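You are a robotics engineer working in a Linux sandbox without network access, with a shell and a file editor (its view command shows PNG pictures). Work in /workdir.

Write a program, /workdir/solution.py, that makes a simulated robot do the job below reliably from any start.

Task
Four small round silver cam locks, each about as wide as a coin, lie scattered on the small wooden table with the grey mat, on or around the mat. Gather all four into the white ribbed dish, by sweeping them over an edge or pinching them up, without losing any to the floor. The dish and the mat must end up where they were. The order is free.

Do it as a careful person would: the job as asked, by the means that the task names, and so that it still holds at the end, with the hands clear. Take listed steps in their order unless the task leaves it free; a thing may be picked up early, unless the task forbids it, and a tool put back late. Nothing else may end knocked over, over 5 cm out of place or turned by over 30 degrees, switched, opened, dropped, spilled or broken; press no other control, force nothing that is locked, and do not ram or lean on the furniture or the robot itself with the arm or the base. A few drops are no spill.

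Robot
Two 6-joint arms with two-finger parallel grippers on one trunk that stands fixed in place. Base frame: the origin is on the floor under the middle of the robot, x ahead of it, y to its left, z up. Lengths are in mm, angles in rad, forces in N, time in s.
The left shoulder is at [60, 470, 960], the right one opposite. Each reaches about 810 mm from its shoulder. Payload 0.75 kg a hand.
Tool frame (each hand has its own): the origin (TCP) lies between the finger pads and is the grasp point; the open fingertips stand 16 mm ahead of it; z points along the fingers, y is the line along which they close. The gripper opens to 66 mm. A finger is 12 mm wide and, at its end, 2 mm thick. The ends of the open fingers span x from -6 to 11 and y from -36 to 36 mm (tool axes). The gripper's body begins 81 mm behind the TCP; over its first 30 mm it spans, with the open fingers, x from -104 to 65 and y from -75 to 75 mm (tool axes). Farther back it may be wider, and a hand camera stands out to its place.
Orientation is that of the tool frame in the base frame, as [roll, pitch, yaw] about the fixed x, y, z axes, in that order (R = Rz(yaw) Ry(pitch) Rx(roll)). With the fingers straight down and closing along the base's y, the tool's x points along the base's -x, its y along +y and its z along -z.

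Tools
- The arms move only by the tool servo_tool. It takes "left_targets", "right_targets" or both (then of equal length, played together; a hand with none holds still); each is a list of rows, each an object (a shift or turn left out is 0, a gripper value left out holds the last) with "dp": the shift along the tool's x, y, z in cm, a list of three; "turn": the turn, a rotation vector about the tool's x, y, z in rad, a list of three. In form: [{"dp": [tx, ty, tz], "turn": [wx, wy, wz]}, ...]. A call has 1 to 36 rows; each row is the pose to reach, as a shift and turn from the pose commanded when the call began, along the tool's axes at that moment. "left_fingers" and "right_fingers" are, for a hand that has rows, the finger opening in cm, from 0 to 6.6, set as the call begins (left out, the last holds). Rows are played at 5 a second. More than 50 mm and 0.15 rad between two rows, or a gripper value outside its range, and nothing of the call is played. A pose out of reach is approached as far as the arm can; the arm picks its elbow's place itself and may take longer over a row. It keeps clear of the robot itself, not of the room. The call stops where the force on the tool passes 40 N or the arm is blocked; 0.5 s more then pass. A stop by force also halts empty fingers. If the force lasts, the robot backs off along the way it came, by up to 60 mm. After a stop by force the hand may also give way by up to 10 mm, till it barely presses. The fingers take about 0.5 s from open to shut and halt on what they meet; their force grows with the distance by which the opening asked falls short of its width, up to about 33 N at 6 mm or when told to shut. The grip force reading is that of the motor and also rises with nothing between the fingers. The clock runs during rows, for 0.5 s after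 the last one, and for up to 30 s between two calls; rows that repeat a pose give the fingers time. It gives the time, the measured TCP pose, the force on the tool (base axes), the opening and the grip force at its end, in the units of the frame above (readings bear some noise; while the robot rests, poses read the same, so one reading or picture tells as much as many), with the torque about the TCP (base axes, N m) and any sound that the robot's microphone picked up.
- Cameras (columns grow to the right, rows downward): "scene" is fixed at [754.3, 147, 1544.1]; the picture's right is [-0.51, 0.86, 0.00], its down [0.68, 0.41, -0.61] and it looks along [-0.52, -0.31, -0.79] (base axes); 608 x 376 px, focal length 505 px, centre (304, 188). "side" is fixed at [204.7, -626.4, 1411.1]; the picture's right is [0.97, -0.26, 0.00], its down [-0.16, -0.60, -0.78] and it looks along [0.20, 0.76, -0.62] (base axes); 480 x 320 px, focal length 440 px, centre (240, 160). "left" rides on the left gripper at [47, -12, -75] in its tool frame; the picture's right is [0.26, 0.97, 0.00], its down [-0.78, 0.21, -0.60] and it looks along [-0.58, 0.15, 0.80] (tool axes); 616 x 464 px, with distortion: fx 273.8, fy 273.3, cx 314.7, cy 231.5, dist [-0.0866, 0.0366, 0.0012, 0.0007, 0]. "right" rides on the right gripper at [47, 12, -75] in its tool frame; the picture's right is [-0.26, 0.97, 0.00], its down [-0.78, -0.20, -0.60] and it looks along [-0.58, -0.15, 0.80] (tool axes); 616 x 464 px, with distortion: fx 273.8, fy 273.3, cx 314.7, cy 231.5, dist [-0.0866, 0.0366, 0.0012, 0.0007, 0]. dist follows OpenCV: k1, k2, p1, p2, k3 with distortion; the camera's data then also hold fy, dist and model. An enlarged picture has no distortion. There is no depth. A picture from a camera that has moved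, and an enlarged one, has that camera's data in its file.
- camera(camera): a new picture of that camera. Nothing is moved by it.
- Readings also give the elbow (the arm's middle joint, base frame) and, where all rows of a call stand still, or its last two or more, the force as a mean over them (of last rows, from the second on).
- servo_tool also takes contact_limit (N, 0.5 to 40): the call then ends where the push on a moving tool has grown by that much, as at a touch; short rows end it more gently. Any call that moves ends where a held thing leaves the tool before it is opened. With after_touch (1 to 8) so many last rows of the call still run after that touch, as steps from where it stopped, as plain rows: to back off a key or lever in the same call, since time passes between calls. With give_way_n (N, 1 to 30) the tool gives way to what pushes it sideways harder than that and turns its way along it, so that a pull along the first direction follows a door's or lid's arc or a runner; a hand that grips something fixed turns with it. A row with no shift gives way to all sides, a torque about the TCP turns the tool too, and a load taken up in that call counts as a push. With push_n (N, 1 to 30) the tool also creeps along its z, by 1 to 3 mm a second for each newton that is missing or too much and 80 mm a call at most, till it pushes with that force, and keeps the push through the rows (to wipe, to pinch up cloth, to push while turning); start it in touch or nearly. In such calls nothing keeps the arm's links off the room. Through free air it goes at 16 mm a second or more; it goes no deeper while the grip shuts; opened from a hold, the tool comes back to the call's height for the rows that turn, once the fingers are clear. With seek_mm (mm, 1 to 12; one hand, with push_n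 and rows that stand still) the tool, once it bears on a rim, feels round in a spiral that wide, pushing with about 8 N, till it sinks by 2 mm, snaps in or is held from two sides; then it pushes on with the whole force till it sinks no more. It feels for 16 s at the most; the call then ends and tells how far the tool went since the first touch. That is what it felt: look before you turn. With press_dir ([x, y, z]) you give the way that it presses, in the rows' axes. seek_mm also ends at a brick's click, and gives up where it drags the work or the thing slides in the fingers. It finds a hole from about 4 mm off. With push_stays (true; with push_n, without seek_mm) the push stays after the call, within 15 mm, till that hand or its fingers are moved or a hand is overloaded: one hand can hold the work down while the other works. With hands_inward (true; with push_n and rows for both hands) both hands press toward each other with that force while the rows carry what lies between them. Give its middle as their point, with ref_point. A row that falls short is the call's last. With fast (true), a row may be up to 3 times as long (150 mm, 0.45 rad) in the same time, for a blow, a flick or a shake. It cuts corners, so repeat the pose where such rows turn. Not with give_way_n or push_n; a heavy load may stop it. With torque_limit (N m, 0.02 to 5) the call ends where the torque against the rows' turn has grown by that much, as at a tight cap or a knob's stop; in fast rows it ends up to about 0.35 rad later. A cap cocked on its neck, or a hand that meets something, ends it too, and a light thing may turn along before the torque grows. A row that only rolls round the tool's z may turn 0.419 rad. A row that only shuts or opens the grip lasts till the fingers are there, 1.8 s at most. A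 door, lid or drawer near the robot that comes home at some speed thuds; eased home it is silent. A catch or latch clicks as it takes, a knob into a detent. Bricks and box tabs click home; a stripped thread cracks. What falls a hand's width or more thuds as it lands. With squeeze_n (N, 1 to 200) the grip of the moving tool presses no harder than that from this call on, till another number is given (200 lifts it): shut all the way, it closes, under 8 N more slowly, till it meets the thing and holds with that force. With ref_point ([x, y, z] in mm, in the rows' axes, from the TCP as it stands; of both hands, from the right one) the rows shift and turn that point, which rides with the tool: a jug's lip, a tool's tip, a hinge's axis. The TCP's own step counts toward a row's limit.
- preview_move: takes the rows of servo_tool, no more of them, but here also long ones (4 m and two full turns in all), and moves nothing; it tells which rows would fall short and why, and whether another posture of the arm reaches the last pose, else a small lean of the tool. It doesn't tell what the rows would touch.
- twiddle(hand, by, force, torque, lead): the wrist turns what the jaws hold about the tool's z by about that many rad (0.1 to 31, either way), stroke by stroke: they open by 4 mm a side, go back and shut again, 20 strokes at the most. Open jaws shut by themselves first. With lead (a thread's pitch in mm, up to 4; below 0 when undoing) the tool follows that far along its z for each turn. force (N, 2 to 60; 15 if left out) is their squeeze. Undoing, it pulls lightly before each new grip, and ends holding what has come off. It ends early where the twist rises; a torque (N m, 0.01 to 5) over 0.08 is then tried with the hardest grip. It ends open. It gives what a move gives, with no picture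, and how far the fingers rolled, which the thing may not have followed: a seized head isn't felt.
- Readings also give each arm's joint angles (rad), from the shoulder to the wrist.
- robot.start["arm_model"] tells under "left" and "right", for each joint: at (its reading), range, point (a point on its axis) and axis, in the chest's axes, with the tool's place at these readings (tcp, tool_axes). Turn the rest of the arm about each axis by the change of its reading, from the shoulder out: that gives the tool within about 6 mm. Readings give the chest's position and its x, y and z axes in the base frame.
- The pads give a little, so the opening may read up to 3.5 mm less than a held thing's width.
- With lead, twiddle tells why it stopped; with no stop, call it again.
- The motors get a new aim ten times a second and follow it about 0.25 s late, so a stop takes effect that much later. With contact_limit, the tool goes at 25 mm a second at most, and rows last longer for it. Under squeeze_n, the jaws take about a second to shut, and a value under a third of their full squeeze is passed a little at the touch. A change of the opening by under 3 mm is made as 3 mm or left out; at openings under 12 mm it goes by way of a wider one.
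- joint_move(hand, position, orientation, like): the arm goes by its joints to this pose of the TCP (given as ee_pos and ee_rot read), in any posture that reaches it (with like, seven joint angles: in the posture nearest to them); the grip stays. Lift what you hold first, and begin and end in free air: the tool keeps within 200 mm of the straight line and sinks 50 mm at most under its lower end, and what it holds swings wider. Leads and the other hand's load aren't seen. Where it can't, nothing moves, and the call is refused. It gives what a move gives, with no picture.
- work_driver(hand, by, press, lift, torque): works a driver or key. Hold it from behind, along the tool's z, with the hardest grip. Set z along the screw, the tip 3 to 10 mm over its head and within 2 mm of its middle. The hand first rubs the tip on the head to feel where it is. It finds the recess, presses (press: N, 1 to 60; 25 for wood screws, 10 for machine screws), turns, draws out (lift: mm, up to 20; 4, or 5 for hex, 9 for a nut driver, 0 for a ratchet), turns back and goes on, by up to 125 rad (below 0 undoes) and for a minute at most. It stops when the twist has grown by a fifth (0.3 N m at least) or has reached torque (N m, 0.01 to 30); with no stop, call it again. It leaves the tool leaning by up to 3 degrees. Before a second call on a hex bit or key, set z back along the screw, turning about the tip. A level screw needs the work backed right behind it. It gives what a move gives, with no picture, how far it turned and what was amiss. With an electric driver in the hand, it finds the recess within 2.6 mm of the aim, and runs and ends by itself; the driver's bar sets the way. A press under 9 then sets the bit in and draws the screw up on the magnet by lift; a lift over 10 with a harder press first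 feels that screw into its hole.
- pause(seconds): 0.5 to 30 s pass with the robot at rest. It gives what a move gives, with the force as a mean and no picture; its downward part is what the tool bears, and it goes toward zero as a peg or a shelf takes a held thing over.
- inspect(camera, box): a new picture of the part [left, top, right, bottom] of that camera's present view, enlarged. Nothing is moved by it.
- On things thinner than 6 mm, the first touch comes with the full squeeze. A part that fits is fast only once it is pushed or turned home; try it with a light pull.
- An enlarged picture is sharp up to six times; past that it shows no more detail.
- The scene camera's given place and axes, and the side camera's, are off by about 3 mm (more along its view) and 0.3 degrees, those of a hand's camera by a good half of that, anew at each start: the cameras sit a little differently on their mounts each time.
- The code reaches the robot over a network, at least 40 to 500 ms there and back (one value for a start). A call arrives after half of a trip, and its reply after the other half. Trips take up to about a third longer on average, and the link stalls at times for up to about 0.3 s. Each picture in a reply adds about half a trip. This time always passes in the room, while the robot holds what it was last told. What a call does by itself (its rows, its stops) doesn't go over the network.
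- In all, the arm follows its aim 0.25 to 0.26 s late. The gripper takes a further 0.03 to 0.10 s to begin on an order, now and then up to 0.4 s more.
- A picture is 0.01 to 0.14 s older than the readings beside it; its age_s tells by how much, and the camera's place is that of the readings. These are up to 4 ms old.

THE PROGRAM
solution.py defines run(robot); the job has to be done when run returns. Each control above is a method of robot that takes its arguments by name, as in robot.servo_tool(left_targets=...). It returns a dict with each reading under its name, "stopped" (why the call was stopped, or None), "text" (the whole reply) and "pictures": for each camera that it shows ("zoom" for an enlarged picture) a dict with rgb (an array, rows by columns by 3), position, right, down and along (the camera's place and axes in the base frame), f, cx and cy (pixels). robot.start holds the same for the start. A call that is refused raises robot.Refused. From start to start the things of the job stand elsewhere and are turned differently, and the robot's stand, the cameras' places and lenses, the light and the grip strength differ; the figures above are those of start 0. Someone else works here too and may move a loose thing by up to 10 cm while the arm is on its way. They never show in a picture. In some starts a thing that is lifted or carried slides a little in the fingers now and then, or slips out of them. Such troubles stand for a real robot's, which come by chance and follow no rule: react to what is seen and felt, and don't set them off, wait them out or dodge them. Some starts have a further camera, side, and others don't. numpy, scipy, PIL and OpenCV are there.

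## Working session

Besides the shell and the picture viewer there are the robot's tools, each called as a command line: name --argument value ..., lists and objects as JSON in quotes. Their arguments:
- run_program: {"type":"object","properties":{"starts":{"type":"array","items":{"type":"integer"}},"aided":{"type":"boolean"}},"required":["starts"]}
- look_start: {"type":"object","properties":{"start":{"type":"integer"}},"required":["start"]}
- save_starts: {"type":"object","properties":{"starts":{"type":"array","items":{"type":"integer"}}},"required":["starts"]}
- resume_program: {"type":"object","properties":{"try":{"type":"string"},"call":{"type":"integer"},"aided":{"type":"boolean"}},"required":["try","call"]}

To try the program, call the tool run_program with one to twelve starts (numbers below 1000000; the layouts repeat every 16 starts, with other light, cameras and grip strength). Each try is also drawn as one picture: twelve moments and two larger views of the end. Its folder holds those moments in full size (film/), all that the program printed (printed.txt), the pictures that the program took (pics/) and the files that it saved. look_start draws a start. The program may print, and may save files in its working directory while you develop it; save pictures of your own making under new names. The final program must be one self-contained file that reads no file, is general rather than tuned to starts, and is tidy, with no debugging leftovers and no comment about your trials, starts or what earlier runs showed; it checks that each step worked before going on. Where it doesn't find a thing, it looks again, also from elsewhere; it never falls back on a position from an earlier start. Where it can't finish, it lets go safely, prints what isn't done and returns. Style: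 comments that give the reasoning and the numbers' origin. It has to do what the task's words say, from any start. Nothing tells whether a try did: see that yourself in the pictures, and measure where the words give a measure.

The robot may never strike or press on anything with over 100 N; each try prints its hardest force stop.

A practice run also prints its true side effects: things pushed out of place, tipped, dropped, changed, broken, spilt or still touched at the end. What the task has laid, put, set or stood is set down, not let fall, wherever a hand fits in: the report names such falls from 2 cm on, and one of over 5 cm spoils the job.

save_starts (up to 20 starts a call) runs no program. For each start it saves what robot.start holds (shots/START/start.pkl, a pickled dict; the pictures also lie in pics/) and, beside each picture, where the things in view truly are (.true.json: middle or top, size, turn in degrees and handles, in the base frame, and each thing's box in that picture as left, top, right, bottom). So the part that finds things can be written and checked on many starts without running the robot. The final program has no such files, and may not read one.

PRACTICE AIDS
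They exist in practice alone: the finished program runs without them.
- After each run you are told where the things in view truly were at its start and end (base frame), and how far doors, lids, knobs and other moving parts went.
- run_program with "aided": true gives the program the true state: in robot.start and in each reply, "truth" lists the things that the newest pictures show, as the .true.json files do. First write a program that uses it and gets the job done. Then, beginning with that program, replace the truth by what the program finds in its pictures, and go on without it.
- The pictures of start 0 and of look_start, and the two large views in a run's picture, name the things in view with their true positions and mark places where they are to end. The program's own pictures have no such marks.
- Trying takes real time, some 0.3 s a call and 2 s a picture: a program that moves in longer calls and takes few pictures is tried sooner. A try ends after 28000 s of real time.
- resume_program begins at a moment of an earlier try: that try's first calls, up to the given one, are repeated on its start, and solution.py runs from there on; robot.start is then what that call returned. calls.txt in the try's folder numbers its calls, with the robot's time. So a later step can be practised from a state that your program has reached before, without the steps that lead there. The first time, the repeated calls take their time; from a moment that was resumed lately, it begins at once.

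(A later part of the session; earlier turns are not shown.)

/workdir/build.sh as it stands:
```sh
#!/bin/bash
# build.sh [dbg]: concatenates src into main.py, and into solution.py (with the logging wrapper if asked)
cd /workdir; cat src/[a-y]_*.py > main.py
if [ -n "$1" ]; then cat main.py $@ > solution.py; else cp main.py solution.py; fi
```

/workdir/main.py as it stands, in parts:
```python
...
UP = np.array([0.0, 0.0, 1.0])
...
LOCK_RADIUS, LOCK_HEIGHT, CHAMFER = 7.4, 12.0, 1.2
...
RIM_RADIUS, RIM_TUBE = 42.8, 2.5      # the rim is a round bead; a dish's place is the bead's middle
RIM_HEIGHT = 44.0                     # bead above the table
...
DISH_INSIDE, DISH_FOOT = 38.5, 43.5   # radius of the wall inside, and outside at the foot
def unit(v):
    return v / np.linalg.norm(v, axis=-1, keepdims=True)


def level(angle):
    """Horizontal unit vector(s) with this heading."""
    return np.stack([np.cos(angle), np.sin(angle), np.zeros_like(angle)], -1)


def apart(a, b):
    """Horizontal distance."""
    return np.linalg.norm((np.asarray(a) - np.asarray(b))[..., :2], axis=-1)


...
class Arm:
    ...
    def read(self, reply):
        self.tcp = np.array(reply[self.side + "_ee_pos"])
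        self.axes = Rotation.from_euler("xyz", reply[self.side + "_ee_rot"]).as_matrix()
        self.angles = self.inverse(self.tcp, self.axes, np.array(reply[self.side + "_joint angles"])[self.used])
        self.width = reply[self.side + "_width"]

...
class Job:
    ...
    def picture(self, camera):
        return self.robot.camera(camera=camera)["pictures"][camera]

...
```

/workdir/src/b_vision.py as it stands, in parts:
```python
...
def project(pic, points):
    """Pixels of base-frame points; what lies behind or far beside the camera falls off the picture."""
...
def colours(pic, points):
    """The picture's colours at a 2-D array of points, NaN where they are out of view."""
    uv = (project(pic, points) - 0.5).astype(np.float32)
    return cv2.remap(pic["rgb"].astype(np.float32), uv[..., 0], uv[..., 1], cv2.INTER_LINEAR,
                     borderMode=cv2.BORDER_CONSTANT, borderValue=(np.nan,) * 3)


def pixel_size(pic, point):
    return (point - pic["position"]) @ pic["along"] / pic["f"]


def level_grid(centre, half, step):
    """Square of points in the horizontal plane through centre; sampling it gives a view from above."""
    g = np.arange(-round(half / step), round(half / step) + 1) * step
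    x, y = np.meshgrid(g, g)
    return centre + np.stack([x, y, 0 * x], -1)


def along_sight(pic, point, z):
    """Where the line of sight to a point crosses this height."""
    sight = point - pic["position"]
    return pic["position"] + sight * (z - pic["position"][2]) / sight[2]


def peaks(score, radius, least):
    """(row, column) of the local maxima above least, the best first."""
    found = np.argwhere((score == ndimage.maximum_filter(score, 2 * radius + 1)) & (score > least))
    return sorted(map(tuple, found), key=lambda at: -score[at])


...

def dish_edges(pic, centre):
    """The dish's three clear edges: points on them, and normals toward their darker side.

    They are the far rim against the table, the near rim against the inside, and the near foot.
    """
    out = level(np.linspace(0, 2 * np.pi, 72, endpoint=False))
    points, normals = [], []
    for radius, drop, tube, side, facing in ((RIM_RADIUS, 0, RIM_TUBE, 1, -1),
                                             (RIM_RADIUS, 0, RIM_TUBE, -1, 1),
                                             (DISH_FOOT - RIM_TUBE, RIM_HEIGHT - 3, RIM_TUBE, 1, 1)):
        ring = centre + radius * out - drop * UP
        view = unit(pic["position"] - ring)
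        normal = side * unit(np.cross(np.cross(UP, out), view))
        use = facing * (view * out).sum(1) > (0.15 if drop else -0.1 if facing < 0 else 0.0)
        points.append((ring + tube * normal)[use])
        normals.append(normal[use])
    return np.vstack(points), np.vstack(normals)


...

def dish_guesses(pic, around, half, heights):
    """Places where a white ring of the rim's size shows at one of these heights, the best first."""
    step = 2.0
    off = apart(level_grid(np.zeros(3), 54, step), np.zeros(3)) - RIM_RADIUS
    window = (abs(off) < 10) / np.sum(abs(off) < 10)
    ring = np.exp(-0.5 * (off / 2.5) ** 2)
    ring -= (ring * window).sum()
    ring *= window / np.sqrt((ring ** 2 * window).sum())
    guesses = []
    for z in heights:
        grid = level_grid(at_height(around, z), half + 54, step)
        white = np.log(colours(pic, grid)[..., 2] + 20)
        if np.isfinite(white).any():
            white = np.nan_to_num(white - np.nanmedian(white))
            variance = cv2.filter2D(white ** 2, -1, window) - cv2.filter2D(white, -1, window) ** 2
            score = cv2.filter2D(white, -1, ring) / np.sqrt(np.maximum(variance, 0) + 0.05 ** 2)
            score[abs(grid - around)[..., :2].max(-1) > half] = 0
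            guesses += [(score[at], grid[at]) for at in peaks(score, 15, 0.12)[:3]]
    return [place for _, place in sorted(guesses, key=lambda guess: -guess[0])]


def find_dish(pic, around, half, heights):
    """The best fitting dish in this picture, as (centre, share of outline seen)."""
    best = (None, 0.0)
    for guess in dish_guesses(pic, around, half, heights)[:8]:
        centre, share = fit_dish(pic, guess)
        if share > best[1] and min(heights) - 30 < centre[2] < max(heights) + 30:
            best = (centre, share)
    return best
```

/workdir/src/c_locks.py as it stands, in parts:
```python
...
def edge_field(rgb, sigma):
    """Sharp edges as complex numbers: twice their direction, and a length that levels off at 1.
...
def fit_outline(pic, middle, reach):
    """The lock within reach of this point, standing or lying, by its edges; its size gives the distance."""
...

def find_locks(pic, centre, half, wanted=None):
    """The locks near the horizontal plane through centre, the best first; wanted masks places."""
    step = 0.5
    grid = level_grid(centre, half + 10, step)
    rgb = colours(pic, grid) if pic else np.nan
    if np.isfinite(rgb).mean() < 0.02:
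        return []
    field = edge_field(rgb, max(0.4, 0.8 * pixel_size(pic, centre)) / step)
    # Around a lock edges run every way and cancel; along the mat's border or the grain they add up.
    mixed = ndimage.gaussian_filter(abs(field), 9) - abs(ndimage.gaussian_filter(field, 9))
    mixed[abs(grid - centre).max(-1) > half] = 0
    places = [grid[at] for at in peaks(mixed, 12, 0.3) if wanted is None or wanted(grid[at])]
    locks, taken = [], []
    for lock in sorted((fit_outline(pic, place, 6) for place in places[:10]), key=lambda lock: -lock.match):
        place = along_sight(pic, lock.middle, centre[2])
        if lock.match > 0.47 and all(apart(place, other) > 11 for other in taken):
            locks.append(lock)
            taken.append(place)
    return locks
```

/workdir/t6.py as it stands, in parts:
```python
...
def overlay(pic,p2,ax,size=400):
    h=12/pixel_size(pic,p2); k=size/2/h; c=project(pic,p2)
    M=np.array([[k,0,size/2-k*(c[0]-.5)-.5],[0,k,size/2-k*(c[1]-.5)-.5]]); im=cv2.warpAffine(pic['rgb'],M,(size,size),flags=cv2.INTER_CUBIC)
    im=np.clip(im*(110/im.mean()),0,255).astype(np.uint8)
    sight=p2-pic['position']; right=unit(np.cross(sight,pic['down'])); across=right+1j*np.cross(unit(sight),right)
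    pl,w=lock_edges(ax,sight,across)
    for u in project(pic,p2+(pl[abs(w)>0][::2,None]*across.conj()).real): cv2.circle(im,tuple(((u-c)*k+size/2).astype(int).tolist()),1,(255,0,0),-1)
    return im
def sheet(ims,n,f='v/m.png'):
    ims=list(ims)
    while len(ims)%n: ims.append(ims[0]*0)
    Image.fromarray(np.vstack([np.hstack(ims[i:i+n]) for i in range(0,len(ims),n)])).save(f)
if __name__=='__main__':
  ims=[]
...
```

```bash
cd /workdir && python - <<'E'
p='src/b_vision.py'; s=open(p).read()
i=s.index("def dish_edges"); j=s.index("def dish_guesses")
s=s[:i]+'''# lean: how the picture shows it turned, which is the camera's error; share: of its outline that shows
Dish = namedtuple("Dish", "centre lean share")


def dish_edges(pic, centre, lean):
    """The dish's three clear edges: points on them, and normals toward their darker side.

    They are the far rim against the table, the near rim against the inside, and the near foot.
    """
    up, out = lean.apply(UP), lean.apply(level(np.linspace(0, 2 * np.pi, 72, endpoint=False)))
    points, normals = [], []
    for radius, drop, side, facing, least in ((RIM_RADIUS, 0, 1, -1, -0.1), (RIM_RADIUS, 0, -1, 1, 0.0),
                                              (DISH_FOOT - RIM_TUBE, RIM_HEIGHT - 3, 1, 1, 0.15)):
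        ring = centre + radius * out - drop * up
        view = unit(pic["position"] - ring)
        normal = side * unit(np.cross(np.cross(up, out), view))
        use = facing * (view * out).sum(1) > least
        points.append((ring + RIM_TUBE * normal)[use])
        normals.append(normal[use])
    return np.vstack(points), np.vstack(normals)


def fit_dish(pic, centre):
    """Pull the dish's outline onto the picture's edges; its known size gives the distance."""
    size, lean = pixel_size(pic, centre), Rotation.identity()
    step = max(0.25, size / 2)
    for reach in (9, 6, 4, 2.5, 2.5, 2.5):
        points, normals = dish_edges(pic, centre, lean)
        offsets = np.arange(-reach - 2 * step, reach + 2.5 * step, step)
        rgb = colours(pic, points[:, None] + offsets[:, None] * normals[:, None])
        if np.isfinite(rgb).mean() < 0.2:
            return Dish(centre, lean, 0.0)
        white = np.log(rgb[..., 2] + 10)                    # blue parts white from wood best
        finger = rgb[..., 0] < 0.3 * np.nanmedian(rgb[..., 0])
        fall = np.nan_to_num(white[:, :-4] - white[:, 4:]) * ~(finger[:, 4:] | finger[:, :-4])
        use = fall.max(1) > 0.1
        near = np.maximum(fall - 0.6 * fall.max(1, keepdims=True), 0)
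        near *= abs(np.arange(fall.shape[1]) - fall.argmax(1)[:, None]) <= 3
        shift = ((near * offsets[2:-2]).sum(1) / np.maximum(near.sum(1), 1e-9))[use]
        # The unknowns are a shift and a turn, the latter in mm at the rim. Both are drawn weakly to zero.
        effect = np.hstack([normals, np.cross(points - centre, normals)[:, :2] / RIM_RADIUS])[use]
        so_far = np.r_[0, 0, 0, lean.as_rotvec()[:2] * RIM_RADIUS]
        fit = least_squares(lambda m: np.r_[effect @ m - shift, (so_far + m) * (0.002, 0.002, 0.002, 0.2, 0.2)],
                            np.zeros(5), loss="cauchy", f_scale=max(reach / 4, 0.6))
        centre, lean = centre + fit.x[:3], Rotation.from_rotvec(np.r_[(so_far + fit.x)[3:] / RIM_RADIUS, 0])
    return Dish(centre, lean, np.sum(abs(fit.fun[:-5]) < max(0.8, 0.6 * size)) / len(points))


'''+s[j:]
i=s.index("def find_dish")
s=s[:i]+'''def find_dish(pic, around, half, heights):
    """The best fitting dish in this picture."""
    fits = [fit_dish(pic, guess) for guess in dish_guesses(pic, around, half, heights)[:8]] if pic else []
    fits = [dish for dish in fits if min(heights) - 30 < dish.centre[2] < max(heights) + 30]
    return max(fits + [Dish(around, Rotation.identity(), 0.0)], key=lambda dish: dish.share)
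'''
open(p,'w').write(s)
E
./build.sh dbg.py; cat > t11.py <<'E'
from t6 import *
import glob,json
for run in ('009_start8','009_start5','009_start3','009_start7'):
    D=pickle.load(open(f'ds/{run}.pkl','rb')); L=pickle.load(open(f'runs/{run}/log.pkl','rb'))
    for e in [e for e in D if e['note'] and e['note'][0] in('rim','inside')]:
        pic=e['pic']; true=e['dish']+[0,0,21]; d=find_dish(pic,true,25,[824])
        r=[x[2] for x in L[:e['i']] if x[2] and 'left_ee_pos' in x[2]][-1]; tcp=np.array(r[e['cam']+'_ee_pos'])
        print(run,e['i'],e['note'][0],'old %.2f new %.2f'%(e['note'][1],d.share),'raw',d.centre-true,'lean',np.degrees(d.lean.as_rotvec()[:2]),'fixed',tcp+d.lean.inv().apply(d.centre-tcp)-true)
    del L
E=[]
for s in sorted(int(d.split('/')[1]) for d in glob.glob('shots/*')):
    r=pickle.load(open(f'shots/{s}/start.pkl','rb'))
    T=json.load(open(f'shots/{s}/pics/000_scene.true.json'))['things']; t=np.array([o['centre'] for o in T if o['name']=='ramekin'][0]); t[2]=824
    d=find_dish(r['pictures']['scene'],np.array([500.,0,0]),400,np.arange(660,1000,30)); E.append([*(d.centre-t),*np.degrees(d.lean.as_rotvec()[:2]),d.share*10])
E=np.array(E); print(E.mean(0),E.std(0),E.min(0),E.max(0))
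E
python t11.py
```

```text
009_start8 30 rim old 0.28 new 0.66 raw [5.  4.5 4. ] lean [-3.3  1.4] fixed [5.6 5.9 5. ]
009_start8 37 rim old 0.33 new 0.54 raw [5.7 5.  4.7] lean [-3.4  1.4] fixed [6.3 6.3 5.2]
009_start8 44 rim old 0.30 new 0.64 raw [5.3 4.6 4.7] lean [-3.4  1.5] fixed [6.  6.3 5.2]
009_start8 81 rim old 0.34 new 0.67 raw [5.2 4.5 4.5] lean [-3.4  1.6] fixed [6.  6.3 5.1]
009_start8 88 rim old 0.30 new 0.72 raw [5.2 4.5 4.6] lean [-3.5  1.5] fixed [6.  6.3 5.2]
009_start8 95 rim old 0.51 new 0.61 raw [5.2 4.8 4.6] lean [-3.3  1.5] fixed [5.9 6.4 5.1]
009_start8 104 inside old 0.44 new 0.70 raw [ 1.9 -1.4  5.6] lean [-3.6  1.8] fixed [4.7 4.1 3.7]
009_start8 176 rim old 0.38 new 0.69 raw [5.1 4.8 4. ] lean [-3.1  1.5] fixed [5.9 6.3 5. ]
009_start8 185 inside old 0.47 new 0.72 raw [3.2 0.8 5.5] lean [-3.3  1.7] fixed [5.6 5.6 4.3]
009_start8 224 rim old 0.31 new 0.69 raw [3.9 5.4 1.3] lean [-3.1  1.6] fixed [4.8 7.1 1.6]
009_start8 231 rim old 0.33 new 0.66 raw [5.5 4.8 4.8] lean [-3.3  1.4] fixed [6.1 6.3 5.1]
009_start8 238 rim old 0.34 new 0.65 raw [5.3 4.6 4.8] lean [-3.4  1.3] fixed [5.9 6.2 5.2]
009_start5 44 rim old 0.63 new 0.68 raw [ 4.4  9.5 -1.8] lean [ 1.2 -0. ] fixed [ 4.4  8.9 -2.2]
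009_start5 54 inside old 0.83 new 0.83 raw [-0.2  8.3 -2.2] lean [1.  0.5] fixed [ 0.6  6.8 -1.3]
009_start5 85 rim old 0.67 new 0.70 raw [ 4.4 10.  -2.2] lean [1.4 0.1] fixed [ 4.4  9.2 -2.5]
009_start5 94 inside old 0.83 new 0.82 raw [-0.2  8.4 -2.3] lean [1.  0.6] fixed [ 0.8  6.8 -1.4]
009_start5 122 rim old 0.62 new 0.63 raw [ 4.7  8.  -0.6] lean [ 0.8 -0.1] fixed [ 4.6  7.6 -0.9]
009_start5 131 inside old 0.71 new 0.74 raw [ 0.   8.  -2.6] lean [0.7 0.2] fixed [ 0.4  6.7 -2. ]
009_start5 156 rim old 0.57 new 0.58 raw [ 3.9  9.3 -1.7] lean [1.3 0.3] fixed [ 4.1  8.6 -1.9]
009_start5 165 inside old 0.83 new 0.81 raw [-0.2  8.2 -2.3] lean [1.  0.6] fixed [ 0.7  6.7 -1.3]
009_start3 76 rim old 0.60 new 0.58 raw [-1.1  2.1  3.2] lean [-0.2 -1.5] fixed [-2.   2.2  3.3]
009_start3 88 inside old 0.69 new 0.76 raw [-0.4  4.2  2.9] lean [ 0.8 -2.1] fixed [-4.2  2.8  2.4]
009_start3 124 rim old 0.53 new 0.53 raw [-2.9  4.8  2.3] lean [ 1.1 -1.5] fixed [-3.9  4.   2.4]
009_start3 133 inside old 0.72 new 0.79 raw [-0.3  4.2  3. ] lean [ 0.9 -2.1] fixed [-4.1  2.7  2.5]
009_start3 170 rim old 0.58 new 0.64 raw [-2.   4.5  3. ] lean [ 0.8 -1. ] fixed [-2.6  4.   2.8]
009_start3 181 inside old 0.70 new 0.79 raw [-0.3  4.3  3. ] lean [ 0.8 -2.1] fixed [-4.   2.8  2.4]
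009_start7 39 rim old 0.49 new 0.57 raw [ 1.4 -2.6 -2. ] lean [-4.1  0.7] fixed [ 1.8 -0.3 -3. ]
009_start7 48 inside old 0.94 new 0.95 raw [ 1.7 -8.6 -3.1] lean [-2.5 -0.9] fixed [ 0.2 -4.  -2.7]
009_start7 91 rim old 0.67 new 0.67 raw [ 4.7 -6.2  1.8] lean [-2.6  0. ] fixed [ 4.7 -4.9  2.1]
009_start7 101 inside old 0.94 new 0.96 raw [ 1.5 -8.4 -3. ] lean [-2.4 -0.9] fixed [-0.1 -3.9 -2.6]
[-0.4 -1.  -1.  -0.1  0.5  9.7] [3.5 3.3 2.9 0.3 0.4 0.2] [-10.4  -8.1  -7.8  -0.9  -0.3   9.2] [ 6.5  4.6  5.   0.5  1.5 10. ]
```

```bash
cd /workdir && python - <<'E'
p='src/c_locks.py'; s=open(p).read()
i=s.index("def find_locks")
s=s[:i]+'''def weigh_face(pic, lock):
    """Mend a match by the end that faces the camera: its dark cross counts for it, red or black against."""
    near = lock.axis * np.sign(lock.axis @ (pic["position"] - lock.middle))
    ring = Rotation.align_vectors([near], [UP])[0].apply(level(np.arange(16) * np.pi / 8))
    rgb = colours(pic, lock.middle + near * LOCK_HEIGHT / 2 + np.array([0.5 * ring, 5.3 * ring]))
    cross, metal = np.median(np.nan_to_num(rgb), axis=1) + 10
    if metal[1] < 0.6 * metal[0] or metal.mean() < 0.3 * (np.percentile(pic["rgb"][::8, ::8], 75) + 10):
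        return lock._replace(match=0.0)
    return lock._replace(match=lock.match + 0.2 * np.clip(np.log(metal.sum() / cross.sum()) / 0.5, 0, 1))


'''+s[i:]
open(p,'w').write(s)
E
./build.sh dbg.py; cat > t12.py <<'E'
from t6 import *
import glob
from multiprocessing import Pool
def do(e):
    pic=e['pic']; out=[]
    centre=along_sight(pic,pic['position']+pic['along']+pic['right']*((pic['rgb'].shape[1]/2-pic['cx'])/pic['f'])+pic['down']*((pic['rgb'].shape[0]/2-pic['cy'])/pic['f']),793.)
    if e['note'] and e['note'][0]=='lock': centre=e['note'][2]-e['note'][3]
    half=min(100,pixel_size(pic,centre)*pic['rgb'].shape[0]/2)
    if half<5 or half>1e3 or (e['note'] and e['note'][0]=='rim'): return out
    step=.5; grid=level_grid(centre,half+10,step); rgb=colours(pic,grid)
    field = edge_field(rgb, max(0.4, 0.8 * pixel_size(pic, centre)) / step)
    mixed = ndimage.gaussian_filter(abs(field), 9) - abs(ndimage.gaussian_filter(field, 9)); mixed[abs(grid - centre).max(-1) > half] = 0
    for at in peaks(mixed,12,.25)[:8]:
        l=fit_outline(pic,grid[at],6); w=weigh_face(pic,l)
        d=[(apart(along_sight(pic,l.middle,t[2]),t),tilt,t) for t,tilt in e['locks']]; d=min(d,key=lambda x:x[0]) if d else (99,0,None)
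        u=project(pic,l.middle); edge=min(*u,*(np.array(pic['rgb'].shape[1::-1])-u))*pixel_size(pic,l.middle)
        out.append(dict(run=e['run'],i=e['i'],cam=e['cam'],m=l.match,w=w.match,mixed=mixed[at],d=d[0],tilt=d[1],edge=edge,p=along_sight(pic,l.middle,793.),dish=e['dish'],im=overlay(pic,l.middle,l.axis,120),dz=l.middle[2]-793))
    return out
if __name__=='__main__':
    R=[]
    for f in sys.argv[1:]:
        D=pickle.load(open(f,'rb'))
        dish=[e['dish'] for e in D if e['dish'] is not None][0]
        for e in D: e['dish']=dish
        with Pool(2) as P: R+=sum(P.map(do,D[:60]),[])
    pickle.dump(R,open('v/cands.pkl','wb'))
E
time python t12.py ds/009*.pkl; cat > t13.py <<'E'
from t6 import *
R=pickle.load(open('v/cands.pkl','rb'))
def on(r):
    q=r['p']-r['dish']; return -135<q[0]<200 and -165<q[1]<345
for cams in (('scene',),('side',),('left','right')):
  for ind in (False,True):
    S=[r for r in R if r['cam'] in cams and on(r) and (apart(r['p'],r['dish'])<40 if ind else apart(r['p'],r['dish'])>50)]
    best={}
    for r in S:
        if r['d']<13:
            k=(r['run'],r['i'],tuple(np.round(r['p'][:2]/1000)),round(r['d'])*0)
    T=[r for r in S if r['d']<13 and r['edge']>8 and not any(o['run']==r['run'] and o['i']==r['i'] and apart(o['p'],r['p'])<11 and o['w']>r['w'] for o in S)]; F=[r for r in S if r['d']>=13]
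    np.set_printoptions(precision=2)
    for nm,X,q in (('true',T,[0,5,25,50,100]),('false',F,[50,90,99,100])):
        if X: print(cams,'dish' if ind else 'table',nm,len(X),'m',np.percentile([r['m'] for r in X],q),'w',np.percentile([r['w'] for r in X],q),'mixed',np.percentile([r['mixed'] for r in X],q))
S=[r for r in R if on(r)]
T=sorted([r for r in S if r['d']<13 and r['edge']>8 and not any(o['run']==r['run'] and o['i']==r['i'] and apart(o['p'],r['p'])<11 and o['w']>r['w'] for o in S)],key=lambda r:r['w'])[:30]; F=sorted([r for r in S if r['d']>=13],key=lambda r:-r['w'])[:30]
ims=[]
for r in T+F:
    im=r['im'].copy(); cv2.putText(im,f"{r['run'][-1]} {r['i']} {r['cam'][:2]} {r['w']:.2f}",(1,11),0,.4,(255,255,0),1); ims.append(im)
sheet(ims,10)
E
python t13.py
```

```text
('scene',) table true 56 m [0.6  0.63 0.65 0.7  0.79] w [0.8  0.83 0.85 0.9  0.99] mixed [0.39 0.66 0.78 0.8  0.88]
('scene',) table false 215 m [0.19 0.38 0.47 0.47] w [0.19 0.39 0.47 0.56] mixed [0.31 0.39 0.55 0.56]
('scene',) dish true 21 m [0.15 0.22 0.47 0.52 0.77] w [0.   0.15 0.57 0.64 0.97] mixed [0.27 0.29 0.6  0.71 0.84]
('scene',) dish false 56 m [0.23 0.32 0.42 0.43] w [0.24 0.33 0.44 0.45] mixed [0.41 0.51 0.61 0.64]
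('side',) table true 6 m [0.63 0.64 0.68 0.7  0.73] w [0.83 0.84 0.88 0.9  0.93] mixed [0.42 0.42 0.43 0.59 0.8 ]
('side',) table false 40 m [0.21 0.38 0.45 0.47] w [0.21 0.38 0.45 0.47] mixed [0.34 0.47 0.58 0.59]
('side',) dish true 3 m [0.19 0.2  0.25 0.31 0.34] w [0.19 0.21 0.25 0.31 0.54] mixed [0.35 0.4  0.58 0.81 0.84]
('side',) dish false 12 m [0.21 0.28 0.31 0.31] w [0.21 0.28 0.31 0.31] mixed [0.35 0.43 0.46 0.47]
('left', 'right') table true 48 m [0.2  0.56 0.67 0.74 0.83] w [0.2  0.76 0.87 0.94 1.03] mixed [0.26 0.49 0.65 0.74 0.88]
('left', 'right') table false 59 m [0.26 0.49 0.71 0.72] w [0.24 0.49 0.91 0.92] mixed [0.36 0.52 0.83 0.87]
('left', 'right') dish true 23 m [0.16 0.18 0.63 0.68 0.84] w [0.16 0.19 0.8  0.88 1.04] mixed [0.34 0.38 0.63 0.75 0.83]
('left', 'right') dish false 15 m [0.21 0.3  0.34 0.34] w [0.22 0.31 0.35 0.35] mixed [0.31 0.34 0.49 0.51]
real	0m52.907s
user	1m40.545s
sys	0m0.593s
```

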